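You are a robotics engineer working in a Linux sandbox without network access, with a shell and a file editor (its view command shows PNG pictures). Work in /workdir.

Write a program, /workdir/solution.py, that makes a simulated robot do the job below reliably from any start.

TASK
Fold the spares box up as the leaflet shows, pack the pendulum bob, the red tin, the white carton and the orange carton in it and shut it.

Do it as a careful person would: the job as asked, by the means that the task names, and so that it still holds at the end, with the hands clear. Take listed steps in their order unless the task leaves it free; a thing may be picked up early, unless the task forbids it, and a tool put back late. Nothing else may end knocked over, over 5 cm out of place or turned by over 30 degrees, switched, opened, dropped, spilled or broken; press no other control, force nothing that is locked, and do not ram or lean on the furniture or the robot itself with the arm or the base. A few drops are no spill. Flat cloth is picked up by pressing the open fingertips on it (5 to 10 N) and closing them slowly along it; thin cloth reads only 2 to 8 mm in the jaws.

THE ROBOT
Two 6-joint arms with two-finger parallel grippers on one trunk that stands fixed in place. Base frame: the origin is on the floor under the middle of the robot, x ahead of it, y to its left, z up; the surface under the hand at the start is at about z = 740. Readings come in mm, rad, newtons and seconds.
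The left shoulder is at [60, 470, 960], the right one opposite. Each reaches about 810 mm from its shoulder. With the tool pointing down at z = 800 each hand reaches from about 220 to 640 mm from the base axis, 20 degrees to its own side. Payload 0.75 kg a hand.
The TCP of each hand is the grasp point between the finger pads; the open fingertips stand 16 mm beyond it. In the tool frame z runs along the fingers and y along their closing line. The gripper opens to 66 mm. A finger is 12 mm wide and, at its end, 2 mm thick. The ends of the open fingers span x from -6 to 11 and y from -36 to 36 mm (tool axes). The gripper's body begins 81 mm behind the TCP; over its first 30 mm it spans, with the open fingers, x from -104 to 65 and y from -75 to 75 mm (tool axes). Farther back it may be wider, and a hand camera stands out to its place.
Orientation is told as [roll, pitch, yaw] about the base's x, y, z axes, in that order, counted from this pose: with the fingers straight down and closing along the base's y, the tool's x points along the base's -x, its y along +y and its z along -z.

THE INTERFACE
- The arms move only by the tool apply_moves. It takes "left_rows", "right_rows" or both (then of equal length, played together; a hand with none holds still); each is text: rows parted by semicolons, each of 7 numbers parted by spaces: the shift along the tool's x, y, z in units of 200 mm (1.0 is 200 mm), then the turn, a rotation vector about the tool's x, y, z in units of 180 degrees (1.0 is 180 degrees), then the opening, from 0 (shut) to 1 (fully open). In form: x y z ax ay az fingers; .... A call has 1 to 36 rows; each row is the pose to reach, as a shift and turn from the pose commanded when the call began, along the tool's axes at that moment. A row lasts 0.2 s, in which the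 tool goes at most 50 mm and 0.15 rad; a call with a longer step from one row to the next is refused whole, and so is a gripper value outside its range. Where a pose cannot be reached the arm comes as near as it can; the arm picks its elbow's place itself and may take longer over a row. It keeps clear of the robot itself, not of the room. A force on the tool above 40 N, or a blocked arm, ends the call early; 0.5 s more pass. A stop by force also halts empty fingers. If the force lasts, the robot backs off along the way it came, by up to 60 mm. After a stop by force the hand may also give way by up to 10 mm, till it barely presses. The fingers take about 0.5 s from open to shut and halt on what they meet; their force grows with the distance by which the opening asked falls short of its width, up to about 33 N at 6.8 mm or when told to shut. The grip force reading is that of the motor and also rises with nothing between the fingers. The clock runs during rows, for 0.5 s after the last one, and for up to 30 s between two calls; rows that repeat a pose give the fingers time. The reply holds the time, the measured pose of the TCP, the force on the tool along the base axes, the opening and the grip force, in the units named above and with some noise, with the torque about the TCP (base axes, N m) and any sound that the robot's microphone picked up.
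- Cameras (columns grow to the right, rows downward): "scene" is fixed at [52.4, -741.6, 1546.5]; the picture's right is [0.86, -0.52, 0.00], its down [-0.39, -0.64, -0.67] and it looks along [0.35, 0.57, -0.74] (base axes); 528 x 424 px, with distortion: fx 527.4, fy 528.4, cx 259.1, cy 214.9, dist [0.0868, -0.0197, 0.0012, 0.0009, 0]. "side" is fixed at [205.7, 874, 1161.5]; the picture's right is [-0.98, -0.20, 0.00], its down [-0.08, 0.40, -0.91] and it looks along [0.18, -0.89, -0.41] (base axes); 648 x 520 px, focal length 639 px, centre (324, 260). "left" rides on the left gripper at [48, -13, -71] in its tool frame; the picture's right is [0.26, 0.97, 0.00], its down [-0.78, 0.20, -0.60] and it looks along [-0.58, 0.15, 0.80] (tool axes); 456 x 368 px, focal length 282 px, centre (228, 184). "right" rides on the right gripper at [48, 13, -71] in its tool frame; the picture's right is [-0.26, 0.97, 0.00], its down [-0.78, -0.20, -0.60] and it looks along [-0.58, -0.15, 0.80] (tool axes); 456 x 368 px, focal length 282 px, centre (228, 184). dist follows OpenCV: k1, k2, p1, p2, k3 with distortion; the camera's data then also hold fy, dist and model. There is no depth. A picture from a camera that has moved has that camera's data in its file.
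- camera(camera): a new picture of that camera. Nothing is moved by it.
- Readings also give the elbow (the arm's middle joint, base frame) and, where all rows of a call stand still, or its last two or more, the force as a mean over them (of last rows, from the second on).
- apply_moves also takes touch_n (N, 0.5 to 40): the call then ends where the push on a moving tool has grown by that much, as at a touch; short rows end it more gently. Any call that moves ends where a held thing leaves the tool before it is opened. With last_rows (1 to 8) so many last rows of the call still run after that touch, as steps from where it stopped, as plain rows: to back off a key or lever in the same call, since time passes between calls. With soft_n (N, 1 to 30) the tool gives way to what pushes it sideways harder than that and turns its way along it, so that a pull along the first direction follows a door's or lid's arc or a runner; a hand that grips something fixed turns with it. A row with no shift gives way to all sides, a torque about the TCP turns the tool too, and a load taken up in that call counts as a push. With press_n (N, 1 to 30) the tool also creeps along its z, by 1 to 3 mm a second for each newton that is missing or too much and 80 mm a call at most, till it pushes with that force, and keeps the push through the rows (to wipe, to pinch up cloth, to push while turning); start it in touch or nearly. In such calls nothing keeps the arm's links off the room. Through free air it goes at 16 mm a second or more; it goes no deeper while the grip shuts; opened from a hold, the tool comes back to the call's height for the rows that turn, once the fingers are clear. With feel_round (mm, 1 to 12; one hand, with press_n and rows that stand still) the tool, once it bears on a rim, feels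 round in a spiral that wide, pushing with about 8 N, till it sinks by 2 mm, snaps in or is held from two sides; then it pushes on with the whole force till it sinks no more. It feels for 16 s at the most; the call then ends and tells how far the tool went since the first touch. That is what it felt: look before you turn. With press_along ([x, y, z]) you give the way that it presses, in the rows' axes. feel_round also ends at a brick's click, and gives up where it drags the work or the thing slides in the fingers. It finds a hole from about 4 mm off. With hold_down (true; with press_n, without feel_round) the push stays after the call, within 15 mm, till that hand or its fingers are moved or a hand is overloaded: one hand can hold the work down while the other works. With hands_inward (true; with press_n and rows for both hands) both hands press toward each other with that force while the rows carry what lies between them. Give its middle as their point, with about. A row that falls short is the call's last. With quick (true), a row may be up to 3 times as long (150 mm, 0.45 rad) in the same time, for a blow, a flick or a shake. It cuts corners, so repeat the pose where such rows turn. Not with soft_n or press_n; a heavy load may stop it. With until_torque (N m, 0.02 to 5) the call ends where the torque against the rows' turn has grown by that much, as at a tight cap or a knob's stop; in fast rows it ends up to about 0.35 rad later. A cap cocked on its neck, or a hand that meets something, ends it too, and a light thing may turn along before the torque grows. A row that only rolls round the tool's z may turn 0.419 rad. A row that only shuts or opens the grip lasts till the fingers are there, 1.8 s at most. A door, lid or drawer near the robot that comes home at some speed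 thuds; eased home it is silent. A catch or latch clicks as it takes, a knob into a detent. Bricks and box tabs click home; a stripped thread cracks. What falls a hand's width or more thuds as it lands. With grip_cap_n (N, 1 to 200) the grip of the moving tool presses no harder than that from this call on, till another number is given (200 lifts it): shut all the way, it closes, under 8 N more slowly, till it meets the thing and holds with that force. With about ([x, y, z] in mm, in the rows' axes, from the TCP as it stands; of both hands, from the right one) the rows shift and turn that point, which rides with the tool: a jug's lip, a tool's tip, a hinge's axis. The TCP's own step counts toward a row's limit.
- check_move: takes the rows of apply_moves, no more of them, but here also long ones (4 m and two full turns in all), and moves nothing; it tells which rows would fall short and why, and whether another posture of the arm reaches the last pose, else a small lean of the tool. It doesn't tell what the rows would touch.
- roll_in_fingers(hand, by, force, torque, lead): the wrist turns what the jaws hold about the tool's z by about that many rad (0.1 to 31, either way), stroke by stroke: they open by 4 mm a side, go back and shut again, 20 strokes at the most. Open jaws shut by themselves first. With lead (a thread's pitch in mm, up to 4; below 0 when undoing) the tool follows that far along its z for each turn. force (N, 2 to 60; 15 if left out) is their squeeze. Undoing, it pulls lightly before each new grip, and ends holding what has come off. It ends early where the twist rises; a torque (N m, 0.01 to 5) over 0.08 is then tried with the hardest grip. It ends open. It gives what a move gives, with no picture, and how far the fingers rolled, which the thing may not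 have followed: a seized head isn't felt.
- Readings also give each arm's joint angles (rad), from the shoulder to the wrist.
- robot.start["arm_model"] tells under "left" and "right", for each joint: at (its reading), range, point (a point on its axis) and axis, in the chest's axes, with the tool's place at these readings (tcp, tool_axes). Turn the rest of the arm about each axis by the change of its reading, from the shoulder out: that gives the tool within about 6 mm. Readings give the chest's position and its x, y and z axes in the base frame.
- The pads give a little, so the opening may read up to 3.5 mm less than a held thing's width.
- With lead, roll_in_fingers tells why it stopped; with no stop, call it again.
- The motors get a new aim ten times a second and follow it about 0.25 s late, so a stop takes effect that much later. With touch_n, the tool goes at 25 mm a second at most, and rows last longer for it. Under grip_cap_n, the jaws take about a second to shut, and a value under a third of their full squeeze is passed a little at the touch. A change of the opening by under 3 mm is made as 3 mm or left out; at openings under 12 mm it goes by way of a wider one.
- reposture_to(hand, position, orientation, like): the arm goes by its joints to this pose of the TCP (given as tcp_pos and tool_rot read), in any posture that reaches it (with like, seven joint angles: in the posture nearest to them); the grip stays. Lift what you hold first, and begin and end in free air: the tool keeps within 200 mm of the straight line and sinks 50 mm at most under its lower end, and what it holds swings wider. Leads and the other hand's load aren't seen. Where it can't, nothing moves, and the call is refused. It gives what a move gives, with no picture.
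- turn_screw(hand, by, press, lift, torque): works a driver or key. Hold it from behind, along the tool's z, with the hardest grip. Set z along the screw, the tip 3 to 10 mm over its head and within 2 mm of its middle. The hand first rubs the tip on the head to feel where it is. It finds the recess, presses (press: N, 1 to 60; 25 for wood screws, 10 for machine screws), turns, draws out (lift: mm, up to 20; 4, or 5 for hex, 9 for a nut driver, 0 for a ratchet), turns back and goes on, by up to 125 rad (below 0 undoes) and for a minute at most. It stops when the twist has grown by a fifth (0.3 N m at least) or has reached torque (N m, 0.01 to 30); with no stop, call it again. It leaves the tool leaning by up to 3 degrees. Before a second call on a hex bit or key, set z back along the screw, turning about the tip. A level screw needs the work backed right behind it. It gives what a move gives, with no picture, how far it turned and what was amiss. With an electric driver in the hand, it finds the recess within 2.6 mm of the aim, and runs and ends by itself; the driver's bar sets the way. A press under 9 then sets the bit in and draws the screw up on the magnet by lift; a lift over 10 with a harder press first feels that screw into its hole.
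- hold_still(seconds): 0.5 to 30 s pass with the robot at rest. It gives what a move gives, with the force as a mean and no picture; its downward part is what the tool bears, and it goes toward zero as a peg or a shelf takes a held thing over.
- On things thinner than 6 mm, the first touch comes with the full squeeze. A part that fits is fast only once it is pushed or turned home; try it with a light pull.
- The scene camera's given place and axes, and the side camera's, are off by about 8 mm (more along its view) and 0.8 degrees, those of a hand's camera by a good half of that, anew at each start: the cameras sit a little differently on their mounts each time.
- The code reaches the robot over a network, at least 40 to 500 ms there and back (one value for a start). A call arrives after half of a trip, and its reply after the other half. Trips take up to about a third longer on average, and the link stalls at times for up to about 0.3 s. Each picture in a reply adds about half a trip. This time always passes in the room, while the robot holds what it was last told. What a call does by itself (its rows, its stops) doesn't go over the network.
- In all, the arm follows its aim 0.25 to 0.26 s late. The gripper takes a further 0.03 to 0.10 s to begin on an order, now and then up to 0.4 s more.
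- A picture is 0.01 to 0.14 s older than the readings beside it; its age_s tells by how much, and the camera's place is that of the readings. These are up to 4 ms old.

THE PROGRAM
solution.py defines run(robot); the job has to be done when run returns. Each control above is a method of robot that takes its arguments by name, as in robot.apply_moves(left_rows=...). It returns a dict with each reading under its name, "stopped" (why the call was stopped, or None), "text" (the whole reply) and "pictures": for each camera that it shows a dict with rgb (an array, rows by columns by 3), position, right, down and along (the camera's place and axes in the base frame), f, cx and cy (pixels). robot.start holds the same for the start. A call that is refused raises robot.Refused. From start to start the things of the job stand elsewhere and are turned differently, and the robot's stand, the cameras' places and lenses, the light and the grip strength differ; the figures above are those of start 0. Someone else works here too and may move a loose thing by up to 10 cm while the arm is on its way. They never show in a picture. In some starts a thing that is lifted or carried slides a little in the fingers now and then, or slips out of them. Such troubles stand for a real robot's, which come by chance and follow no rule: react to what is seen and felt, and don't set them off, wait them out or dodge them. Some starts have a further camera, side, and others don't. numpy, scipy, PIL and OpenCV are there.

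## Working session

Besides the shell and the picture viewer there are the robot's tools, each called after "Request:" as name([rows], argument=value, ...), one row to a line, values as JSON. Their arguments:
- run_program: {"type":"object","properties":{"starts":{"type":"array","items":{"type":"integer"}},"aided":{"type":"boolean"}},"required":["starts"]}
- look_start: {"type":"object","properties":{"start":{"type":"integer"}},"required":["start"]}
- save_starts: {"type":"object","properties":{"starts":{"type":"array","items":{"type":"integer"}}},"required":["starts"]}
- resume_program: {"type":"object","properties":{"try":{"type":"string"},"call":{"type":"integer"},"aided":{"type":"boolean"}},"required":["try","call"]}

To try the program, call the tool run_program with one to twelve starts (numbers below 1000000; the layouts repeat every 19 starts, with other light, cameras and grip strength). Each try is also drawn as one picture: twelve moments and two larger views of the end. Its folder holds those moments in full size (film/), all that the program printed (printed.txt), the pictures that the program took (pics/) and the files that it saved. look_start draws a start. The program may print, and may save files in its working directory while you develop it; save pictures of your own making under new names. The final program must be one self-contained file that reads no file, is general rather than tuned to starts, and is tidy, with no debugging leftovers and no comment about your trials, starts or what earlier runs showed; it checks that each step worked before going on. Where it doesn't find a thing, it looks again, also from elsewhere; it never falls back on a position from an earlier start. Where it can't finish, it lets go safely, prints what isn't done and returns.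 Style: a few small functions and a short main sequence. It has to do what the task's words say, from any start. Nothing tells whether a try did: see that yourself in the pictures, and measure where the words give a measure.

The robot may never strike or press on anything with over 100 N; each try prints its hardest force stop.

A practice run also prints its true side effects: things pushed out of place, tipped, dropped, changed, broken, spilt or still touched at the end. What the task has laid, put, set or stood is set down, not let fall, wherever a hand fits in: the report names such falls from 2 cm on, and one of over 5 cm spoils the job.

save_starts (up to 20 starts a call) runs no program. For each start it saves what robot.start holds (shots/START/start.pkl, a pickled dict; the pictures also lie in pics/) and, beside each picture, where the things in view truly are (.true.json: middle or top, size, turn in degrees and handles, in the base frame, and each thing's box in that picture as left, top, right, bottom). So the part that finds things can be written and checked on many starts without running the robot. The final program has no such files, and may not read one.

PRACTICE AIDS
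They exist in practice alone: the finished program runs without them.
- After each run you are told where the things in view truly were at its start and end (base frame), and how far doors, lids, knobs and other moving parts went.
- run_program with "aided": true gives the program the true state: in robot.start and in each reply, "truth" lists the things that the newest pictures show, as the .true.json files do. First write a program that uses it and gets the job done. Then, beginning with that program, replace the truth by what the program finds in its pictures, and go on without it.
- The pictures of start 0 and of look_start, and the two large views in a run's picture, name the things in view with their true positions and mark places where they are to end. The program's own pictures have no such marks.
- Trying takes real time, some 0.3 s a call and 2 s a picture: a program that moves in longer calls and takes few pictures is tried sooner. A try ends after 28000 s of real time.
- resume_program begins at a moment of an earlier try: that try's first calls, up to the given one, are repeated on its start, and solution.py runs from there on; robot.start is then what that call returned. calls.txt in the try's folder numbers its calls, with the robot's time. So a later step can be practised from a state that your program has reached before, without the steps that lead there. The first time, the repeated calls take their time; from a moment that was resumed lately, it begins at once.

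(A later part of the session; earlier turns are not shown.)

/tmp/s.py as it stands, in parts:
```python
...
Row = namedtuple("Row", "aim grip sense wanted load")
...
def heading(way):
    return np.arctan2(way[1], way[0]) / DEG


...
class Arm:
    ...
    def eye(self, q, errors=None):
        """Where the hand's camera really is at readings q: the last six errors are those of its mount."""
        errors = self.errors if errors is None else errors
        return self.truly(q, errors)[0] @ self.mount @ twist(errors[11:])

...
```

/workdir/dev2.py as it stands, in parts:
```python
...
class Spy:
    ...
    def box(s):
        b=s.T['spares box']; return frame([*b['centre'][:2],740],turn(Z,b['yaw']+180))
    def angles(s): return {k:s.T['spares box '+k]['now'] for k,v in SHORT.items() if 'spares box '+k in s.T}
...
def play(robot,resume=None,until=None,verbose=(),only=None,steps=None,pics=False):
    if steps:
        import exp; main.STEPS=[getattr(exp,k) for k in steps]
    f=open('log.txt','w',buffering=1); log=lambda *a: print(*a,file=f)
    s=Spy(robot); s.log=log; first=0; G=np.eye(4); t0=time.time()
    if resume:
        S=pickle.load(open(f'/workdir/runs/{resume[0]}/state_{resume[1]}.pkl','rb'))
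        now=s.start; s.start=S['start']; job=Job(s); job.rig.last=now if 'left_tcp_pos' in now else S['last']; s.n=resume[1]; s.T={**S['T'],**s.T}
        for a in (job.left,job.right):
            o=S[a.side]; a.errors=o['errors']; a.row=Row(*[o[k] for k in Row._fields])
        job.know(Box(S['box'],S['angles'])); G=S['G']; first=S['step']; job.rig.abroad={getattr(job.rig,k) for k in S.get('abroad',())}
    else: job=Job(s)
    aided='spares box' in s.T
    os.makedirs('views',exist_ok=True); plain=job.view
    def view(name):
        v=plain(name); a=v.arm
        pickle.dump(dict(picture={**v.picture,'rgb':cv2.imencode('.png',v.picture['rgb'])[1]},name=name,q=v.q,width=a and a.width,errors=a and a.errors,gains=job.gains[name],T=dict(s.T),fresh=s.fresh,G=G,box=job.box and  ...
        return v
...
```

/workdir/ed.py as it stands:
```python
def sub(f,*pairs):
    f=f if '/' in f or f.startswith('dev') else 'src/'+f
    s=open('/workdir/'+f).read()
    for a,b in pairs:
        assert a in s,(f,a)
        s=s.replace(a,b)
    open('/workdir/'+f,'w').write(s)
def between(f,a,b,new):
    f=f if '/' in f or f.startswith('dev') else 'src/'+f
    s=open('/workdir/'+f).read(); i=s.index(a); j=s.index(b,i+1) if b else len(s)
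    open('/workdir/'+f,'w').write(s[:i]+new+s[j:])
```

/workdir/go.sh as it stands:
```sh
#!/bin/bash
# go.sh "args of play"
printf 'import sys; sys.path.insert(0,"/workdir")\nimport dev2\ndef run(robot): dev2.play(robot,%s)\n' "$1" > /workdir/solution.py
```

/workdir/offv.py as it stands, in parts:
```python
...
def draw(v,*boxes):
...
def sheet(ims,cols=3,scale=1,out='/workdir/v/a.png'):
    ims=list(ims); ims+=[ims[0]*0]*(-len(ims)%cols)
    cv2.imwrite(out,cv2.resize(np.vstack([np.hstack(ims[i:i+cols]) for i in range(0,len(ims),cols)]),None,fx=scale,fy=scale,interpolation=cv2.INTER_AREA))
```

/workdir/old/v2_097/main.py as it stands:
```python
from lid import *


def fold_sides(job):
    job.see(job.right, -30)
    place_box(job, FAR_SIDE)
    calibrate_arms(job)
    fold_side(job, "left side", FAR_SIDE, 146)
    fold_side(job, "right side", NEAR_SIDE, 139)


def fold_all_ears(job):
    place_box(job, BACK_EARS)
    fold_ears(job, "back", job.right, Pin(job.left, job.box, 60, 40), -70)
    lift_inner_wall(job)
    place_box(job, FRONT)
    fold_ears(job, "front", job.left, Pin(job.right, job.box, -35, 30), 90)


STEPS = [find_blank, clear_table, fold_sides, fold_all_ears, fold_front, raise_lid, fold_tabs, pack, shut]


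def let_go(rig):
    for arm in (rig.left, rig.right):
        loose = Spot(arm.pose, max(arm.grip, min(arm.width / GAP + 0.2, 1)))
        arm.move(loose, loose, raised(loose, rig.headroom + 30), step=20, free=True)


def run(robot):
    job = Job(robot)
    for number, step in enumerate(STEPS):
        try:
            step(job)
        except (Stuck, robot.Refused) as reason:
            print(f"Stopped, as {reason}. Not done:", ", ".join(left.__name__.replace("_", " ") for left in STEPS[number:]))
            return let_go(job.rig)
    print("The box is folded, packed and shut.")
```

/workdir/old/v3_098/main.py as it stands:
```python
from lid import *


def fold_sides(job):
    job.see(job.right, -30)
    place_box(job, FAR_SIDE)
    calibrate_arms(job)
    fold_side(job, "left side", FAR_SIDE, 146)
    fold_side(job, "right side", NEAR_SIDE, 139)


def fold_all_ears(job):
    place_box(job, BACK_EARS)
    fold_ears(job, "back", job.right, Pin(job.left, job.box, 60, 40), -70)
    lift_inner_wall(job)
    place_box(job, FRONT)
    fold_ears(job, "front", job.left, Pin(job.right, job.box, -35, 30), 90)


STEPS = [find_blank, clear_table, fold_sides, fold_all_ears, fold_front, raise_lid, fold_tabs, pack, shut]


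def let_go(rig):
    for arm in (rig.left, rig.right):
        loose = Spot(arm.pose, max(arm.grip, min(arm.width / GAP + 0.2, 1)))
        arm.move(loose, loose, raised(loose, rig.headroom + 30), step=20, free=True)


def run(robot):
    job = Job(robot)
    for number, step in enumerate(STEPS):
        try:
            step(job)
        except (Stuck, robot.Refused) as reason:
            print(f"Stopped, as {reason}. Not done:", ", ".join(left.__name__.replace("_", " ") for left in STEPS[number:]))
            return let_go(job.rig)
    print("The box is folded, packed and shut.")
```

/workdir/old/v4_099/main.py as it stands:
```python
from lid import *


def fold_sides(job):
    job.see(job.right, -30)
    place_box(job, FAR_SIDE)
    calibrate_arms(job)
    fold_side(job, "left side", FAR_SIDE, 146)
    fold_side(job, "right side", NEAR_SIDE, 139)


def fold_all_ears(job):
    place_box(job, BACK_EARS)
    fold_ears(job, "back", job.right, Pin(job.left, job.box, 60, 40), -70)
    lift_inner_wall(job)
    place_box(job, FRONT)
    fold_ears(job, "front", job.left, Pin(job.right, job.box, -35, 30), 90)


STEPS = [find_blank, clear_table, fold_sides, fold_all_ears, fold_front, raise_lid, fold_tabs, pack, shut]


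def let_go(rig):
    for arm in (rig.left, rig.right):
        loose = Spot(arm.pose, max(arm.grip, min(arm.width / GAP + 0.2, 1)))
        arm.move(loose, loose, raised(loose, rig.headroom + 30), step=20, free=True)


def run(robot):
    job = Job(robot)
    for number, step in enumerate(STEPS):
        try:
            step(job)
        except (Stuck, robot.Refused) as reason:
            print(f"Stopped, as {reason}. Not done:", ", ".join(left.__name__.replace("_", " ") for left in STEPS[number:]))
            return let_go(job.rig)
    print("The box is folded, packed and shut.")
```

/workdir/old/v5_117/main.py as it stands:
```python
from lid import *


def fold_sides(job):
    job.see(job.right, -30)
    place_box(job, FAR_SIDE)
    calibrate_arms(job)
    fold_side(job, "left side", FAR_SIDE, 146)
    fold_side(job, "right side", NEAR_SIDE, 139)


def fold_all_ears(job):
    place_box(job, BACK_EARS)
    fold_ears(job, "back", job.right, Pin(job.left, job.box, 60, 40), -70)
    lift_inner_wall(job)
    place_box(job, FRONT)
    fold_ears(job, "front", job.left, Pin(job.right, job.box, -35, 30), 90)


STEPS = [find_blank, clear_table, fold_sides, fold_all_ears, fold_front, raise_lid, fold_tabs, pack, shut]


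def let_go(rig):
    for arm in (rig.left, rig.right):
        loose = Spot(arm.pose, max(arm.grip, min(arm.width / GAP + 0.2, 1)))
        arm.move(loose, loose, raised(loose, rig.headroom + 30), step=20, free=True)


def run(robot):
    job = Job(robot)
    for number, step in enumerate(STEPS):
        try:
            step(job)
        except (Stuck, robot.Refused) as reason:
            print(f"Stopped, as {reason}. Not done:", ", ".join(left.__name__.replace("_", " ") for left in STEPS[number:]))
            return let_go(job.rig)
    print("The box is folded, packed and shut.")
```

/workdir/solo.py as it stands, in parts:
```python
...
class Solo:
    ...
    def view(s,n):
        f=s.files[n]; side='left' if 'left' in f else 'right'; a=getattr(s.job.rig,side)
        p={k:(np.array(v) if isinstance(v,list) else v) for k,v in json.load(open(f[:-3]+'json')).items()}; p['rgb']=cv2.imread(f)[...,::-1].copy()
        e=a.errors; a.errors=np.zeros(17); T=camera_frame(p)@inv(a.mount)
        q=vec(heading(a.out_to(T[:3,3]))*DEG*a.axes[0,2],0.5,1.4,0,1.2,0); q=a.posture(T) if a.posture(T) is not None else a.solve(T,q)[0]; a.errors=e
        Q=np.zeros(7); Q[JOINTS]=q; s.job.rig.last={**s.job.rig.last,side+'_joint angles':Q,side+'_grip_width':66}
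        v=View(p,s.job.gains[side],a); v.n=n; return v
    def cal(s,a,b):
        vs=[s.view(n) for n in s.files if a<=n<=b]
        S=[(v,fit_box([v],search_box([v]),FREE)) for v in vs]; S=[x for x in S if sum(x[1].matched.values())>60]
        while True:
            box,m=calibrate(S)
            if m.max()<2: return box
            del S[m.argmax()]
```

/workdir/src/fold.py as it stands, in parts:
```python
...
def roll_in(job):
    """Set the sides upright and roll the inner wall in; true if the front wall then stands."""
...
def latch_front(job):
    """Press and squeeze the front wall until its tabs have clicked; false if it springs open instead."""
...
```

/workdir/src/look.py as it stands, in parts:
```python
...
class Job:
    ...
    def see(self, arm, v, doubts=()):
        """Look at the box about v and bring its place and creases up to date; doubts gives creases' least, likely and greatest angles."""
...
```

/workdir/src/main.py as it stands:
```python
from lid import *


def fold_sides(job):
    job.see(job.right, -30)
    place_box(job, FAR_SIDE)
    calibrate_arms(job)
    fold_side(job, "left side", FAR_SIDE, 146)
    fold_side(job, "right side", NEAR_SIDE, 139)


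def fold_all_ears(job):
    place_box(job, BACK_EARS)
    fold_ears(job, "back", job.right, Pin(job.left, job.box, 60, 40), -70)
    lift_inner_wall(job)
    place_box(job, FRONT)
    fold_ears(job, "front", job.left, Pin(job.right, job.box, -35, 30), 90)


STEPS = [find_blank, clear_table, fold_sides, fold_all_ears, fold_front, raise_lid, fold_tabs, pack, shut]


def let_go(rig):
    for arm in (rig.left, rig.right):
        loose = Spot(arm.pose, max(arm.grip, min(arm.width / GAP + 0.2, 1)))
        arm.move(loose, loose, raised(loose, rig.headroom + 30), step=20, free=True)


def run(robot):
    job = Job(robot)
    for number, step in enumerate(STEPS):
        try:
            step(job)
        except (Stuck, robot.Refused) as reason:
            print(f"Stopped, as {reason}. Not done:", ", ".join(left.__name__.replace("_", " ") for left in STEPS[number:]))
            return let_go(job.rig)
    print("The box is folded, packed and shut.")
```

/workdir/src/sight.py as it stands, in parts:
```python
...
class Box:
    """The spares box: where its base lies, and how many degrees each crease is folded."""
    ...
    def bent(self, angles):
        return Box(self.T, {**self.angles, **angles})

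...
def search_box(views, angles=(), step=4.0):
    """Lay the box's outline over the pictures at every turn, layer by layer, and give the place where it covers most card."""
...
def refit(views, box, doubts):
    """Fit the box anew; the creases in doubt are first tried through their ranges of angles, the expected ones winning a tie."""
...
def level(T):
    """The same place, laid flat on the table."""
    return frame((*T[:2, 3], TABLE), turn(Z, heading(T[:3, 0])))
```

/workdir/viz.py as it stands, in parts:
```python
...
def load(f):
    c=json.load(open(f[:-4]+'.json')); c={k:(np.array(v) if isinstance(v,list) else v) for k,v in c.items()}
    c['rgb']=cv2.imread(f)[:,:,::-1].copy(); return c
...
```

```bash
cd /workdir && python3 - <<'E'
import ed
ed.sub('dev2.py',("a.row=Row(*[o[k] for k in Row._fields])","a.row=Row(*[o[k] for k in Row._fields]) if 'aim' in o else Row(a.q,1.0,np.zeros(6),a.q,np.zeros(6))"))
E
cat > t30.py <<'E'
from solo import *
S=Solo('117_start203'); S.cal(382,418)
ang={**dict.fromkeys(["left side","right side"],80),"left front ear":75,"right front ear":75,"front wall":13,"wall top":64,"inner wall":13,"left back ear":80,"right back ear":78}
out=[]
for ns in ((685,687),(692,694),(701,703),(710,712),(739,741),(756,758),(795,797)):
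    vs=[S.view(n) for n in ns]
    if ns[0]==685: box=search_box(vs,ang)
    if ns[0]==739: box=box.bent({'front wall':50,'wall top':50,'inner wall':70})
    fit=refit(vs,box,{k:(a-15,a+15) for k,a in box.angles.items() if k in ang}); box=Box(level(fit.box.T),fit.box.angles)
    print(ns,box.T[:2,3],round(heading(box.T[:3,0]),1),{k:round(a) for k,a in box.angles.items() if k in ang})
    if ns[0]==685:
        st=pickle.load(open('shots/203/start.pkl','rb'))
        pickle.dump(dict(start=st,last=st,T={},box=box.T,angles=box.angles,G=np.eye(4),step=4,abroad=['left'],left=dict(errors=S.job.left.errors),right=dict(errors=S.job.right.errors)),open('runs/117_start203/state_628.pkl','wb'))
    out+=[draw(v,box) for v in vs]
sheet(out[:12],4,0.9)
E
python3 t30.py
cat > exp.py <<'E'
from main import *
import os, fold
def roll(job):
    job.see(job.left,90)
    print(roll_in(job) and latch_front(job))
roll.show='F T I LS RS LF RF'
def latch(job): pass
E
./go.sh "until='roll',verbose=('stood','roll','low','squeeze','wiped','release','trued','home'),resume=('117_start203',628),steps=['latch']*4+['roll'],pics=True"
```

```text
Still running in the background as job /tmp/bash_jobs.1000/e26d117fac0c (pid 18335).
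```

View /workdir/v/a.png

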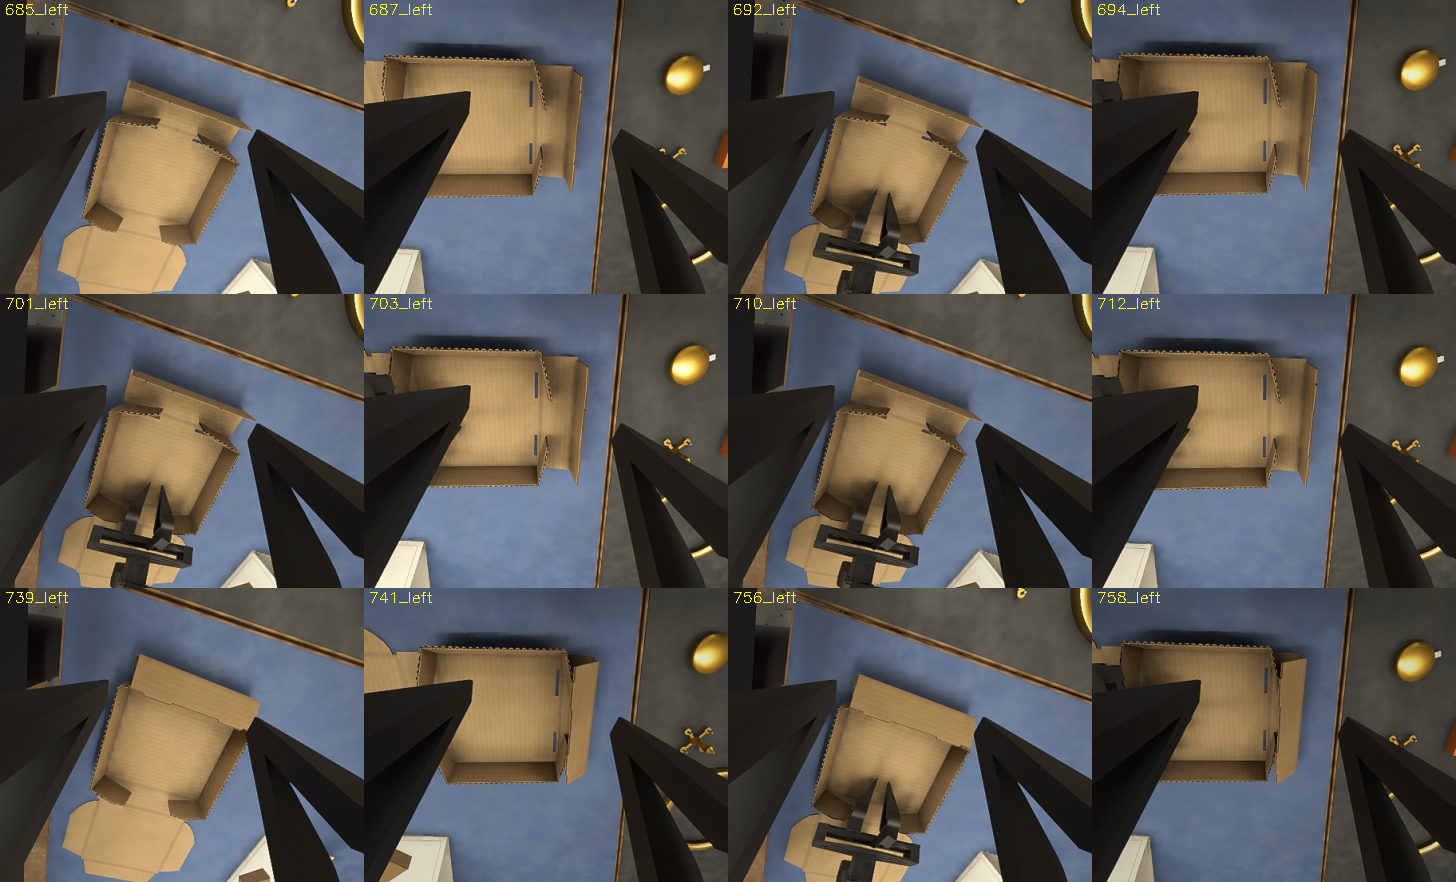

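```bash
cd /workdir && cat /tmp/bash_jobs.1000/e26d117fac0c/stdout /tmp/bash_jobs.1000/e26d117fac0c/stderr; top -bn1 | head -12
```

```text
top - 09:03:47 up 13:01,  0 users,  load average: 1.00, 0.98, 0.87
Tasks: 82 total, 2 running, 80 sleep, 0 d-sleep, 0 stopped, 0 zombie
%Cpu(s): 51.2 us,  0.0 sy,  0.0 ni, 48.8 id,  0.0 wa,  0.0 hi,  0.0 si,  0.0 st 
MiB Mem :   3984.7 total,    724.8 free,   3245.3 used,    277.3 buff/cache     
MiB Swap:      0.0 total,      0.0 free,      0.0 used.    739.5 avail Mem 

  PID USER      PR  NI    VIRT    RES    SHR S  %CPU  %MEM     TIME+ COMMAND
18339 agent     20   0 3483512   2.8g  59548 R  99.2  72.6   9:50.02 python3.13
    1 root      10 -10   67788  15424  10036 S   0.0   0.4   4:58.05 process_a+
    2 root      20   0       0      0      0 S   0.0   0.0   0:00.01 kthreadd
    3 root      20   0       0      0      0 S   0.0   0.0   0:00.00 pool_work+
    4 root       0 -20       0      0      0 I   0.0   0.0   0:00.00 kworker/R+
```

```bash
cd /workdir && cat src/sight.py
```

```text
from core import *
from scipy.optimize import least_squares

CARD = 3.0
MAT, BROWN = -0.5, 0.39
FINGER = np.array([(x, y, z) for z, xs, thick in ((20, (-7, 12), 6), (-45, (-26, 19), 24)) for x in xs for y in (-3, thick)], float)
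SIDE = [(86.5, -83.3), (136, -83.3), (136, 83.3), (86.5, 83.3)]
EAR = [(88.5, 83.3), (134.3, 83.3), (134.3, 122), (124.5, 142), (88.5, 142)]
WING = [(82, -293), (124, -278), (124, -190), (116, -172), (107, -159), (95, -148.5), (82, -143)]


def mirrored(outline, u=-1, v=1):
    return [(a * u, b * v) for a, b in outline]


def whole(half):
    return half + mirrored(half)[::-1]


Panel = namedtuple("Panel", "parent crease axis outline")
PANELS = {
    "base": Panel(None, (0, 0), X, whole([(86.5, -86.5), (86.5, 86.5)])),
    "left side": Panel("base", (86.5, 0), -Y, SIDE),
    "right side": Panel("base", (-86.5, 0), Y, mirrored(SIDE)),
    "left front ear": Panel("left side", (0, 83.3), X, EAR),
    "right front ear": Panel("right side", (0, 83.3), X, mirrored(EAR)),
    "left back ear": Panel("left side", (0, -83.3), -X, mirrored(EAR, 1, -0.995)),
    "right back ear": Panel("right side", (0, -83.3), -X, mirrored(EAR, -1, -0.995)),
    "front wall": Panel("base", (0, 86.5), X, whole([(86, 86.5), (86, 135.5)])),
    "wall top": Panel("front wall", (0, 135.5), X, whole([(83.5, 135.5), (83.5, 142.3)])),
    "inner wall": Panel("wall top", (0, 142.3), X, whole([(83.5, 142.3), (80.5, 189.5), (64, 189.5), (62, 193), (33, 193), (31, 189.5)])),
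    "back wall": Panel("base", (0, -86.5), -X, whole([(85, -135.7), (85, -86.5)])),
    "lid": Panel("back wall", (0, -135.7), -X, whole([(82.5, -299.7), (82.5, -135.7)])),
    "left lid wing": Panel("lid", (82, 0), -Y, WING),
    "right lid wing": Panel("lid", (-82, 0), Y, mirrored(WING)),
    "lid flap": Panel("lid", (0, -299.7), -X, whole([(66, -341), (78, -299.7)])),
}
CREASES = list(PANELS)[1:]


class Box:
    """The spares box: where its base lies, and how many degrees each crease is folded."""

    def __init__(self, T, angles=()):
        self.T, self.angles = T, {**dict.fromkeys(CREASES, 0.0), **dict(angles)}

    def bent(self, angles):
        return Box(self.T, {**self.angles, **angles})

    def outlines(self):
        return [put(T, [(*corner, CARD / 2) for corner in PANELS[name].outline]) for name, T in self.frames().items()]

    def frames(self):
        found = {"base": self.T}
        for name in CREASES:
            panel = PANELS[name]
            found[name] = found[panel.parent] @ about(vec(*panel.crease, CARD / 2), turn(panel.axis, self.angles[name]))
        return found

    def at(self, *point):
        return put(self.T, point)

    def contains(self, points):
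        return (abs(put(inv(self.T), points)[..., :2]).max(-1) < 75) & (self.angles["front wall"] > 80)

    def along(self, *direction):
        return self.T[:3, :3] @ vec(*direction)


def rim(outline, step=4):
    """Points round an outline, and the way it runs at each."""
    corners = np.array([(*corner, 0) for corner in outline], float)
    points, ways = [], []
    for a, b in zip(corners, np.roll(corners, -1, 0)):
        count = int(np.linalg.norm(b - a) / step) + 1
        points += [a + (b - a) * t for t in (np.arange(count) + 0.5) / count]
        ways += [unit(b - a)] * count
    return np.array(points), np.array(ways)


RIMS = {name: rim(panel.outline) for name, panel in PANELS.items()}


def cast_of(rgb):
    """The gains that take a camera's colour cast out, judged by the blue mat."""
    logs = np.log(cv2.GaussianBlur(rgb.astype(np.float32), (0, 0), 1.5) + 4)
    red, green = logs[..., 0] - logs[..., 2], logs[..., 1] - logs[..., 2]
    blueness = np.where((green < 0) & (rgb.max(2) > 60), -red, -1)
    blue = abs(blueness - np.percentile(blueness, 96)) < 0.1
    return np.exp(vec(MAT - np.median(red[blue]), 0.7 * MAT - np.median(green[blue]), 0)).astype(np.float32)


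class View:
    """A picture, and the place it was taken from."""

    def __init__(self, picture, gains, arm=None):
        self.picture, self.arm, self.q = picture, arm, arm.q if arm else None
        self.T = arm.eye(self.q) if arm else camera_frame(picture)
        self.rgb = cv2.GaussianBlur(picture["rgb"].astype(np.float32), (0, 0), 0.7) * gains
        self.glare = picture["rgb"].max(2) > 247
        self.chroma = -np.diff(np.log(self.rgb + 4)) * (self.rgb.max(2, keepdims=True) > 25)
        for side in (1, -1) if arm else ():
            finger = put(arm.truly(self.q)[0], (FINGER + Y * arm.width / 2) * (1, side, 1))
            self.chroma[self.covered([finger]) > 0] = np.nan
        self.warmth = self.chroma.sum(2)
        self.card = np.float32(abs(self.warmth - BROWN) < 0.22) - (self.warmth < MAT / 2)

    def covered(self, shapes):
        """The pixels that convex shapes cover, each given by its corners."""
        mask = np.zeros(self.rgb.shape[:2], np.float32)
        for pixels in map(self.project, shapes):
            pixels = pixels[np.isfinite(pixels[:, 0])]
            if len(pixels):
                cv2.fillConvexPoly(mask, cv2.convexHull(np.int32((pixels - 0.5) * 8)), 1, shift=3)
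        return mask

    def rectified(self, image, points):
        return sample(image, self.project(points))

    def project(self, points):
        """Pixels of points; not a number for those far out of view."""
        local = put(inv(self.T), points)
        x, y = np.moveaxis(local[..., :2] / np.where(local[..., 2:] > 15, local[..., 2:], np.nan), -1, 0)
        k1, k2, p1, p2, k3 = self.picture.get("dist", np.zeros(5))
        r = np.where(x * x + y * y < (1.5 if k1 else 30), x * x + y * y, np.nan)
        bulge = 1 + r * (k1 + r * (k2 + r * k3))
        x, y = x * bulge + 2 * p1 * x * y + p2 * (r + 2 * x * x), y * bulge + 2 * p2 * x * y + p1 * (r + 2 * y * y)
        c = self.picture
        return np.stack([x * c["f"] + c["cx"], y * c.get("fy", c["f"]) + c["cy"]], -1)


def sample(image, pixels):
    at = np.nan_to_num(pixels - 0.5, nan=-9).astype(np.float32)
    return cv2.remap(image, at[..., 0], at[..., 1], cv2.INTER_LINEAR, borderValue=(np.nan,) * 3)


def grid(low, high, step, z):
    x, y = np.meshgrid(np.arange(low[0], high[0], step), np.arange(low[1], high[1], step))
    return np.stack([x, y, np.full_like(x, z)], -1).astype(float)


def search_box(views, angles=(), step=4.0):
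    """Lay the box's outline over the pictures at every turn, layer by layer, and give the place where it covers most card."""
    table, half = grid((-150, -1050), (1000, 550), step, TABLE + CARD), int(370 / step)
    layers = {}
    for outline in Box(np.eye(4), angles).outlines():
        layers.setdefault(int(outline[:, 2].mean() // 30), []).append(outline)
    seen = {k: sum(np.nan_to_num(view.rectified(view.card, table + Z * (np.vstack(layer)[:, 2].mean() - CARD / 2))) for view in views)
            for k, layer in layers.items()}
    found = []
    for yaw in np.arange(-75, 76, 3):
        shapes = {k: np.zeros((2 * half + 1,) * 2, np.float32) for k in layers}
        for k, layer in layers.items():
            for outline in layer:
                cv2.fillPoly(shapes[k], [np.int32(np.round((outline @ turn(Z, yaw).T)[:, :2] / step + half))], 1)
        shapes[0] -= (cv2.dilate(shapes[0], np.ones((13, 13))) - shapes[0]) * (len(layers) == 1)
        scores = sum(cv2.filter2D(seen[k], -1, shapes[k], borderType=cv2.BORDER_CONSTANT) for k in layers)
        _, score, _, (column, row) = cv2.minMaxLoc(scores)
        found.append((score, frame(table[row, column] - CARD * Z, turn(Z, yaw))))
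    return Box(max(found, key=lambda pair: pair[0])[1], angles)


def overlap(views, box):
    """How many pixels of mat, of grey and of card the box covers in the views."""
    outlines = box.outlines()
    warmth = np.concatenate([view.warmth[view.covered(outlines) > 0] for view in views])
    return np.histogram(warmth[np.isfinite(warmth)], (-9, MAT / 2, BROWN - 0.22, BROWN + 0.46))[0]


def silhouette(view, box):
    """Points of the box that should stand out against the background: their panels, places and outward ways in the picture."""
    slabs, found = [], []
    for name, T in box.frames().items():
        points, ways = RIMS[name]
        lower = 1.8 if T[2, 2] > 0.99 else 0.5
        faces = put(T, [points + lower * Z, points + CARD * Z])
        slabs.append(faces.reshape(-1, 3))
        pixels = view.project(faces)
        run = view.project(faces[0] + ways @ T[:3, :3].T) - pixels[0]
        length = np.linalg.norm(run, axis=1)
        good = np.isfinite(pixels.sum((0, 2))) & (length > 0.25)
        for sign in (1, -1):
            out = sign * run[good, ::-1] * (1, -1) / length[good, None]
            upper = ((pixels[1] - pixels[0])[good] * out).sum(1) > 0
            found.append((np.full(len(out), name), np.where(upper[:, None], faces[1, good], faces[0, good]), out))
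    names, points, out = map(np.concatenate, zip(*found))
    if not len(names):
        return names, points, out
    free = (sample(view.covered(slabs), view.project(points)[:, None] + vec(2, 4, 6)[:, None] * out[:, None]) < 0.5).all(1)
    return names[free], points[free], out[free]


def edge_offsets(view, pixels, out, reach):
    """How far out from each pixel the card gives way to the mat; not a number where it doesn't."""
    steps = np.arange(-reach - 3, reach + 3.1, 0.5)
    line = pixels[:, None] + steps[:, None] * out[:, None]
    warmth, excess = np.nan_to_num(sample(view.warmth, line)), sample(view.rgb[..., 0] - view.rgb[..., 2], line)
    crossing = (warmth[:, :-12] > 0.15) & (warmth[:, 12:] < -0.2)
    score = crossing * (warmth[:, 5:-7] - warmth[:, 7:-5]) * np.exp(-0.5 * (steps[6:-6] / reach) ** 2)
    first = score.argmax(1)
    window = np.take_along_axis(excess, first[:, None] + np.arange(13), 1)
    card, mat = window[:, 1:3].mean(1, keepdims=True), window[:, -3:-1].mean(1, keepdims=True)
    offsets = steps[first + 2] - 0.25 + 0.5 * np.clip((window[:, 2:11] - mat) / (card - mat + 1e-6), 0, 1).sum(1)
    return np.where(score.max(1) > 0.04, offsets, np.nan)


def edge_equations(view, box, reach, without):
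    """The measured offsets of the silhouette, and how they depend on the box's pose and creases."""
    names, points, out = silhouette(view, box)
    if not len(names):
        return np.zeros((0, 6 + len(CREASES))), np.zeros(0), names
    pixels, frames = view.project(points), box.frames()
    slope = np.stack([((view.project(points + 0.1 * axis) - pixels) * out).sum(1) * 10 for axis in np.eye(3)], 1)
    local = slope @ box.T[:3, :3]
    J = np.hstack([local, np.cross(put(inv(box.T), points), local), np.zeros((len(points), len(CREASES)))])
    for name in set(names):
        mine = names == name
        while name != "base":
            panel, T = PANELS[name], frames[name]
            lever = points[mine] - put(T, (*panel.crease, CARD / 2))
            J[mine, 6 + CREASES.index(name)] = (np.cross(T[:3, :3] @ panel.axis, lever) * slope[mine]).sum(1)
            name = panel.parent
    unwanted = J[:, [6 + CREASES.index(name) for name in without]].any(1)
    return np.nan_to_num(J), np.where(unwanted, np.nan, edge_offsets(view, pixels, out, reach)), names


Fit = namedtuple("Fit", "box spread matched")
FREE = vec(40, 40, 40, 0.1, 0.1, 0.1)
ON_TABLE = vec(15, 15, 0.7, 0.003, 0.003, 0.08)


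def fit_box(views, box, doubt=ON_TABLE, loose=(), without=(), reaches=(20, 14, 9, 6, 4, 3)):
    """Fit the box to its outline in the views, without what hangs on some creases; loose names the creases that may give, with degrees."""
    prior = np.r_[doubt, [dict(loose).get(name, 0.01) * DEG for name in CREASES]] ** -2.0
    x, fitted = np.zeros(len(prior)), box
    for reach in reaches:
        J, offsets, names = map(np.concatenate, zip(*[edge_equations(view, fitted, reach, without) for view in views]))
        r, step, blur = np.nan_to_num(offsets), np.zeros(len(x)), max(0.6, reach / 5)
        for widen in (4, 2, 1, 1, 1):
            weight = np.isfinite(offsets) / (1 + ((r - J @ step) / (blur * widen)) ** 2) / (3 * blur) ** 2
            H = J.T @ (J * weight[:, None]) + np.diag(prior)
            step = np.linalg.solve(H, J.T @ (weight * r) - prior * x)
        x += step
        fitted = Box(box.T @ twist(x), {name: box.angles[name] + x[6 + k] / DEG for k, name in enumerate(CREASES)})
    return Fit(fitted, np.linalg.inv(H), Counter(names[abs(offsets - J @ step) < 1.2]))


def refit(views, box, doubts):
    """Fit the box anew; the creases in doubt are first tried through their ranges of angles, the expected ones winning a tie."""
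    def merit(angles):
        mat, grey, card = overlap(views, fitted.bent(angles))
        return card - grey - 2 * mat - 3 * sum(abs(angle - box.angles[name]) for name, angle in angles.items())
    loose = {name: 8 if name in doubts else 3 for name, angle in box.angles.items() if abs(angle) > 2 or name in doubts}
    widest = box.bent({name: low for name, (low, _) in doubts.items()})
    fitted = Box(fit_box(views, widest, loose=loose, without=doubts).box.T, box.angles)
    coarse = product(*[np.linspace(*ends, 6) for ends in doubts.values()])
    best = max([{name: box.angles[name] for name in doubts}, *(dict(zip(doubts, angles)) for angles in coarse)], key=merit)
    for name, (low, high) in [*doubts.items()] * 2:
        best = max(({**best, name: angle} for angle in np.arange(low, high + 1, 4)), key=merit)
    return fit_box(views, fitted.bent(best), loose=loose, reaches=(12, 8, 5, 3))


ARM_DOUBT = np.r_[vec(2, 0.5, 0.5, 3, 3, 3) * DEG, 8, 8, 4, vec(0.4, 0.4) * DEG, 4, 4, 4, vec(0.4, 0.4, 0.4) * DEG]


def calibrate(sightings):
    """Find each arm's errors from views of the flat blank and their fits; give the blank, and by how much each view disagrees."""
    arms = list(dict.fromkeys(view.arm for view, _ in sightings))
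    floor = np.diag(vec(0.6, 0.6, 0.6, 0.002, 0.002, 0.002) ** 2)
    terms = [(view, inv(fit.box.T) @ view.T, np.linalg.cholesky(np.linalg.inv(fit.spread[:6, :6] + floor)).T) for view, fit in sightings]
    start = level(sightings[0][1].box.T)

    def unpack(x):
        return dict(zip(arms, x[:-3].reshape(-1, 17) * ARM_DOUBT)), start @ twist([100 * x[-3], 100 * x[-2], 0, 0, 0, x[-1]])

    def misses(x):
        errors, place = unpack(x)
        return np.concatenate([x] + [weight @ untwist(seen @ inv(view.arm.eye(view.q, errors[view.arm])) @ place) for view, seen, weight in terms])

    best = least_squares(misses, np.zeros(17 * len(arms) + 3), loss="soft_l1", f_scale=2, max_nfev=20)
    errors, place = unpack(best.x)
    for arm in arms:
        arm.errors = errors[arm]
    return Box(place), np.sqrt(np.mean(best.fun[len(best.x):].reshape(-1, 6) ** 2, 1))


def level(T):
    """The same place, laid flat on the table."""
    return frame((*T[:2, 3], TABLE), turn(Z, heading(T[:3, 0])))
```

```bash
cd /workdir && kill -- -$(cat /tmp/bash_jobs.1000/e26d117fac0c/pid); sleep 1
sed -i "s/fit=refit(vs,box,{k:(a-15,a+15) for k,a in box.angles.items() if k in ang})/fit=fit_box(vs,refit(vs,box,{k:(box.angles[k]-15,box.angles[k]+15) for k in ('front wall','wall top','inner wall')}).box,loose=dict.fromkeys(ang,5),reaches=(8,5,3))/" t30.py; timeout 300 python3 t30.py
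cat > exp.py <<'E'
from main import *
import os, fold
def roll(job):
    job.see(job.left,90)
    print(roll_in(job) and latch_front(job))
roll.show='F T I LS RS LF RF'
def latch(job): pass
E
./go.sh "until='roll',verbose=('stood','roll','low','squeeze','wiped','release','trued','home'),resume=('117_start203',628),steps=['latch']*4+['roll'],pics=True"
```

```text
(685, 687) [372.3 -31.8] -4.1 {'left side': 80, 'right side': 79, 'left front ear': 79, 'right front ear': 75, 'left back ear': 80, 'right back ear': 78, 'front wall': 9, 'wall top': 73, 'inner wall': 5}
(692, 694) [372.8 -31.2] -4.2 {'left side': 80, 'right side': 79, 'left front ear': 81, 'right front ear': 75, 'left back ear': 80, 'right back ear': 78, 'front wall': 10, 'wall top': 73, 'inner wall': 4}
(701, 703) [372.7 -31. ] -4.1 {'left side': 84, 'right side': 79, 'left front ear': 80, 'right front ear': 75, 'left back ear': 81, 'right back ear': 78, 'front wall': 10, 'wall top': 72, 'inner wall': 4}
(710, 712) [372.8 -31.4] -4.1 {'left side': 84, 'right side': 80, 'left front ear': 80, 'right front ear': 75, 'left back ear': 81, 'right back ear': 78, 'front wall': 10, 'wall top': 73, 'inner wall': 4}
(739, 741) [373.6 -33.3] -6.1 {'left side': 82, 'right side': 79, 'left front ear': 81, 'right front ear': 76, 'left back ear': 81, 'right back ear': 78, 'front wall': 37, 'wall top': 44, 'inner wall': 52}
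(756, 758) [371.2 -25.4] -4.3 {'left side': 81, 'right side': 81, 'left front ear': 83, 'right front ear': 76, 'left back ear': 81, 'right back ear': 79, 'front wall': 34, 'wall top': 44, 'inner wall': 55}
(795, 797) [367.4 -22.2] -3.8 {'left side': 82, 'right side': 81, 'left front ear': 83, 'right front ear': 76, 'left back ear': 80, 'right back ear': 78, 'front wall': 49, 'wall top': 37, 'inner wall': 60}
```

View /workdir/v/a.png

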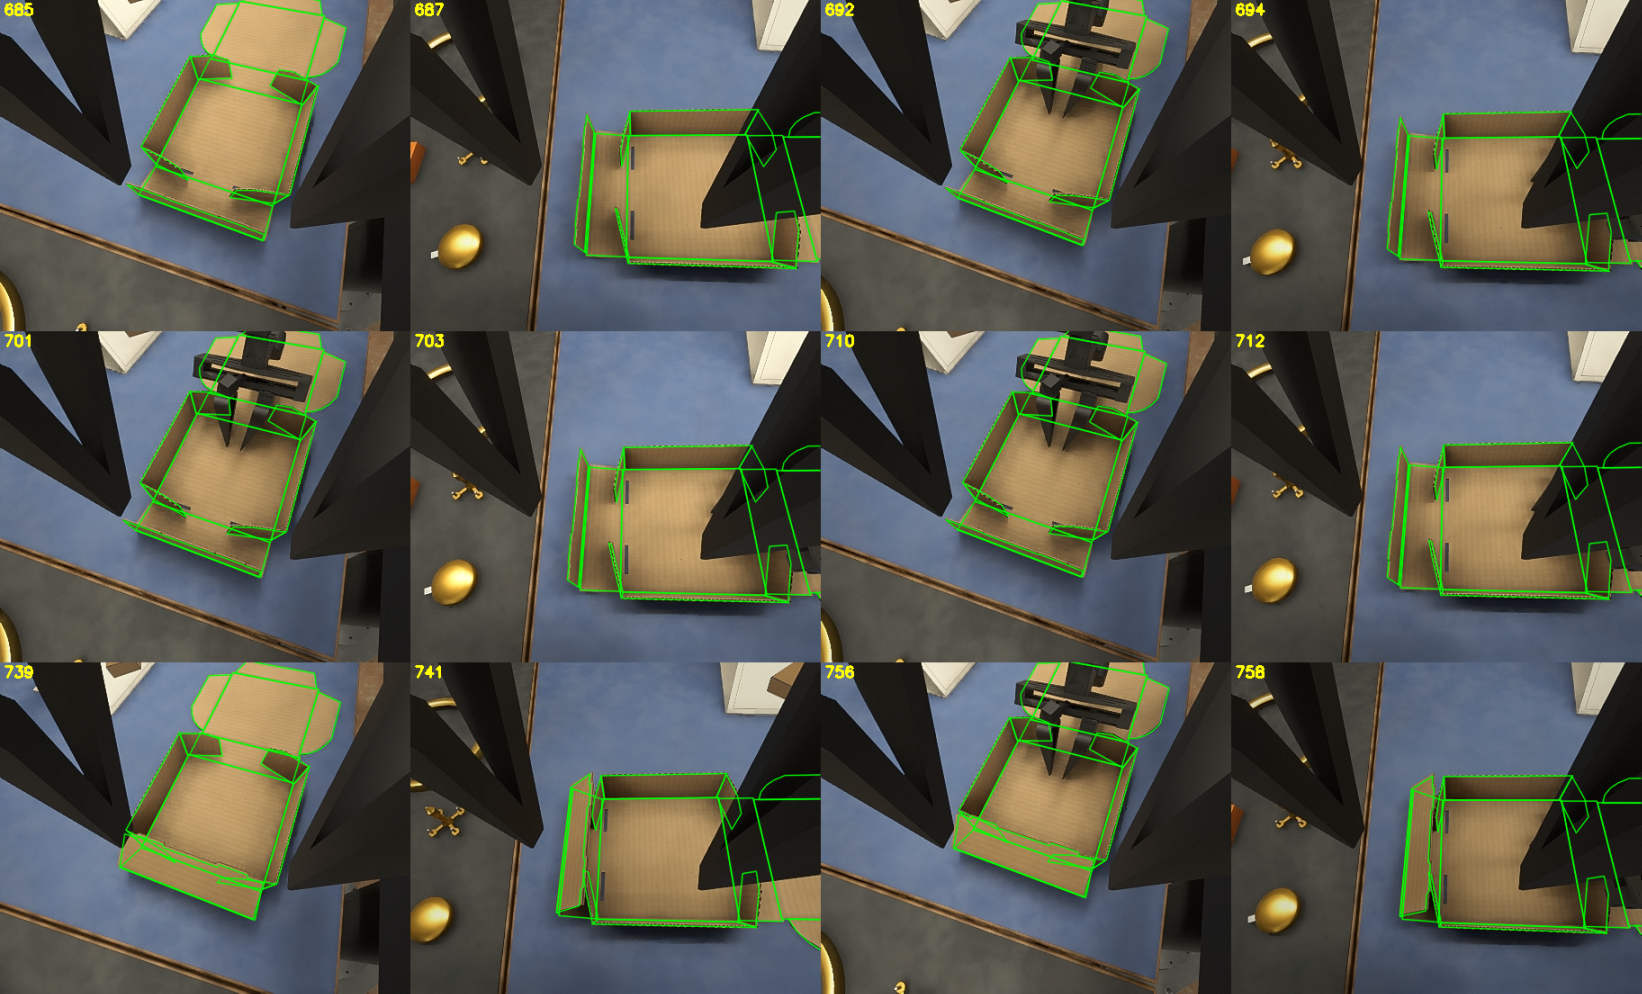

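Request:
resume_program(try="117_start203", call=628, aided=true)

```text
start 203: the program ran to its end; ended at 1469 s after 75 calls; force stops 0; side effects: none; picture: runs/119_start203/film.png
truly, at the start (base frame, mm): spares box middle [408.0, -295.0, 741.0], turned 168.0 degrees; pendulum bob middle [353.0, 120.0, 749.0], turned 5.0 degrees; spares box inside top [408.0, -296.0, 743.0], turned 168.0 degrees; red tin middle [379.0, 40.0, 749.0], turned 81.0 degrees; white carton middle [325.0, 394.0, 749.0], turned 11.0 degrees; orange carton middle [609.0, 70.0, 750.0], turned 153.0 degrees; spares box right front ear middle [323.0, -162.0, 741.0], turned to -0.0 degrees (shut 90.0, open 0.0); pendulum spider middle [452.0, 280.0, 765.0], turned -92.0 degrees; spares box right side middle [300.0, -272.0, 741.0], turned to 0.0 degrees (shut 90.0, open 0.0); spares box front wall middle [431.0, -186.0, 741.0], turned to -0.0 degrees (shut 90.0, open 0.0); spares box wall top middle [437.0, -159.0, 741.0], turned to -0.0 degrees (shut 90.0, open 0.0); spares box inner wall middle [443.0, -132.0, 741.0], turned to 0.0 degrees (shut 90.0, open 0.0); spares box right back ear middle [277.0, -380.0, 741.0], turned to 0.0 degrees (shut 90.0, open 0.0); spares box left front ear middle [540.0, -208.0, 741.0], turned to -0.0 degrees (shut 90.0, open 0.0); spares box back wall middle [385.0, -404.0, 741.0], turned to -0.0 degrees (shut 90.0, open 0.0); spares box left side middle [517.0, -318.0, 741.0], turned to 0.0 degrees (shut 90.0, open 0.0)
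truly, at the end (base frame, mm): spares box middle [376.0, -26.0, 741.0], turned 175.0 degrees; pendulum bob middle [313.0, 277.0, 749.0], turned 16.0 degrees; spares box inside top [375.0, -27.0, 743.0], turned 175.0 degrees; red tin middle [308.0, 490.0, 749.0], turned 138.0 degrees; white carton middle [325.0, 394.0, 749.0], turned 11.0 degrees; orange carton middle [437.0, 392.0, 750.0], turned 179.0 degrees; spares box inner wall middle [384.0, 78.0, 797.0], turned to 75.4 degrees (shut 90.0, open 0.0); spares box right front ear middle [320.0, 69.0, 771.0], turned to 77.2 degrees (shut 90.0, open 0.0); spares box right side middle [285.0, -18.0, 766.0], turned to 79.7 degrees (shut 90.0, open 0.0); spares box wall top middle [385.0, 96.0, 780.0], turned to 23.0 degrees (shut 90.0, open 0.0); spares box front wall middle [384.0, 78.0, 759.0], turned to 45.9 degrees (shut 90.0, open 0.0); yellow carton middle [310.0, -685.0, 750.0], turned -10.0 degrees; spares box right back ear middle [304.0, -110.0, 770.0], turned to 76.4 degrees (shut 90.0, open 0.0); spares box left front ear middle [443.0, 57.0, 769.0], turned to 80.7 degrees (shut 90.0, open 0.0); spares box left side middle [464.0, -33.0, 766.0], turned to 83.5 degrees (shut 90.0, open 0.0); green carton middle [450.0, -690.0, 749.0], turned 7.0 degrees
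truly, parts that move: spares box right front ear turns from 90 (shut) to 0 (open) degrees: -0 at the start, -0.9 to 149 on the way, 77.2 at the end; spares box right side turns from 90 (shut) to 0 (open) degrees: 0 at the start, 0 to 134.7 on the way, 79.7 at the end; spares box front wall turns from 90 (shut) to 0 (open) degrees: -0 at the start, -0.7 to 89 on the way, 45.9 at the end; spares box wall top turns from 90 (shut) to 0 (open) degrees: -0 at the start, -1 to 106.2 on the way, 23 at the end; spares box inner wall turns from 90 (shut) to 0 (open) degrees: 0 at the start, 0 to 129.7 on the way, 75.4 at the end; spares box right back ear turns from 90 (shut) to 0 (open) degrees: 0 at the start, -0.9 to 152 on the way, 76.4 at the end; spares box left front ear turns from 90 (shut) to 0 (open) degrees: -0 at the start, -12.3 to 152.6 on the way, 80.7 at the end; spares box back wall turns from 90 (shut) to 0 (open) degrees: -0 at the start, -0.3 to 0.3 on the way, 0.1 at the end
False
```

```bash
cd /workdir && cat runs/119_start203/log.txt | cut -c1-200; ls runs/119_start203/pics | tr '\n' ' '
```

```text
632 see [-4.8 -2.7 -1.2] n470 m0.1% box 377 -29 -3 | F=13(-3) T=62(+10) I=13(-8) RS=79 LS=80 RF=76 LF=78
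639 see [-5.6 -3.1 -1.3] n475 m0.0% box 377 -29 -3 | F=13 T=62(+10) I~13(-9) RS=79 LS=80 RF=76 LF=78
643  trued [105.5  46.4  34.4] [104.4  45.3  34.4] [ 22 -16  -5] g 0.0 25.5 box 377 -28 -3 | F=5 T=62 I=13 RS=79 LS=91 RF=76 LF=78
649 see [-4.9 -3.  -0.9] n474 m0.1% box 377 -28 -3 | F=13 T=62(+10) I~13(-8) RS=79 LS=84 RF=76 LF=78
653  trued [-99.5  43.4  31.5] [-100.9   42.6   31.5] [-12  17   4] g 0.0 25.6 box 377 -28 -3 | F=1 T=62 I=13 RS=92 LS=84 RF=75 LF=78
659 see [-6.1 -2.9 -1. ] n491 m0.0% box 377 -29 -3 | F=13 T=62(+10) I~13(-9) RS=80 LS=84 RF=75 LF=78
664  stood [10.7 96.4 33.6] [ 5.4 51.5 68.7] [-14  18  17] g 55.6 18.5 box 385 -34 -6 | F=67 T=60 I=35 RS=79 LS=80 RF=87 LF=85
666  roll [ 8.8 93.9 30.4] [ 5.7 48.2 50.1] [-7 10 13] g 48.3 13.9 box 385 -34 -6 | F=69 T=52 I=66 RS=88 LS=88 RF=88 LF=88
668  roll [ 9.2 93.7 31. ] [ 6.7 48.2 46.2] [-6  9 12] g 46.4 16.6 box 385 -34 -6 | F=70 T=47 I=75 RS=90 LS=90 RF=88 LF=88
670  roll [ 8.9 92.8 31. ] [ 7.3 48.1 41.4] [-7 11 15] g 44.3 15.9 box 385 -34 -6 | F=74 T=29 I=94 RS=90 LS=90 RF=89 LF=89
672  roll [ 8.9 91.3 31.1] [ 8.  47.4 36.4] [-6 10 16] g 42.7 20.6 box 385 -34 -6 | F=77 T=14 I=110 RS=90 LS=90 RF=90 LF=90
674  roll [ 8.6 90.  32.2] [ 7.9 47.1 32.7] [-5  8 13] g 41.3 28.4 box 385 -34 -6 | F=80 T=3 I=122 RS=90 LS=91 RF=91 LF=91
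676  roll [ 8.6 89.1 31. ] [ 7.8 46.7 31.6] [ 2 -3 22] g 40.8 27.1 box 385 -34 -6 | F=81 T=3 I=122 RS=90 LS=91 RF=90 LF=90
678  roll [ 8.8 88.1 29.2] [ 7.9 46.8 29.9] [-1  1 22] g 39.7 30.1 box 385 -34 -6 | F=82 T=2 I=125 RS=91 LS=91 RF=89 LF=89
680  roll [ 8.7 87.8 27.6] [ 7.8 47.  28.4] [ 1 -2 22] g 39.2 28.2 box 385 -34 -6 | F=83 T=2 I=126 RS=91 LS=91 RF=89 LF=89
682  roll [ 8.7 87.2 25.6] [ 7.7 47.3 26.4] [ 3 -4 20] g 38.3 31.9 box 385 -34 -6 | F=84 T=3 I=126 RS=91 LS=91 RF=89 LF=89
684  roll [ 9.2 86.6 24.9] [ 8.3 47.3 25.8] [ 4 -6 20] g 37.8 29.5 box 385 -34 -6 | F=84 T=3 I=127 RS=91 LS=91 RF=89 LF=89
686  roll [ 8.9 85.3 23.9] [ 7.9 46.7 24.8] [ 6 -7 17] g 37.0 27.1 box 385 -34 -6 | F=85 T=4 I=128 RS=91 LS=91 RF=89 LF=89
688  roll [ 8.5 85.  20.4] [ 7.6 48.3 21.4] [  9 -12  12] g 35.1 28.9 box 385 -34 -6 | F=86 T=6 I=130 RS=91 LS=91 RF=90 LF=90
690  low [ 3.6 90.8  8.6] [ 3.2 48.7  8.7] [-7  8 10] g 40.5 7.8 box 382 -31 -5 | F=80 T=16 I=96 RS=83 LS=85 RF=88 LF=88
692  squeeze [-3.9 95.2  7.4] [-4.1 55.3  8.1] [ 11 -19  -6] g 38.3 29.5 box 376 -26 -5 | F=80 T=4 I=108 RS=84 LS=85 RF=88 LF=88
694  wiped [-4.3 97.7  7.8] [-5.  55.9  8.5] [  4 -10  -6] g 40.2 6.9 box 376 -25 -5 | F=77 T=18 I=96 RS=85 LS=85 RF=88 LF=88
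696  release [-4.2 98.1  8. ] [-4.8 56.3  8.1] [-11  12   2] g 40.2 7.4 box 376 -25 -5 | F=77 T=19 I=96 RS=85 LS=85 RF=88 LF=88
703 see [-6.2 -2.7 -0.5] n559 m0.1% box 376 -26 -5 | F=46(-5) T=23(+22) I=75(-25) RS=80 LS=84 RF=77 LF=81
== roll done at call 703, 1469 s, real 84 s cpu 4
689_left.json 689_left.png 691_left.json 691_left.png 696_left.json 696_left.png 698_left.json 698_left.png 702_left.json 702_left.png 706_left.json 706_left.png 708_left.json 708_left.png 712_left.json 712_left.png 716_left.json 716_left.png 718_left.json 718_left.png 724_left.json 724_left.png 726_left.json 726_left.png 728_left.json 728_left.png 730_left.json 730_left.png 732_left.json 732_left.png 734_left.json 734_left.png 736_left.json 736_left.png 738_left.json 738_left.png 740_left.json 740_left.png 742_left.json 742_left.png 744_left.json 744_left.png 746_left.json 746_left.png 748_left.json 748_left.png 750_left.json 750_left.png 752_left.json 752_left.png 754_left.json 754_left.png 756_left.json 756_left.png 761_left.json 761_left.png 763_left.json 763_left.png 
```

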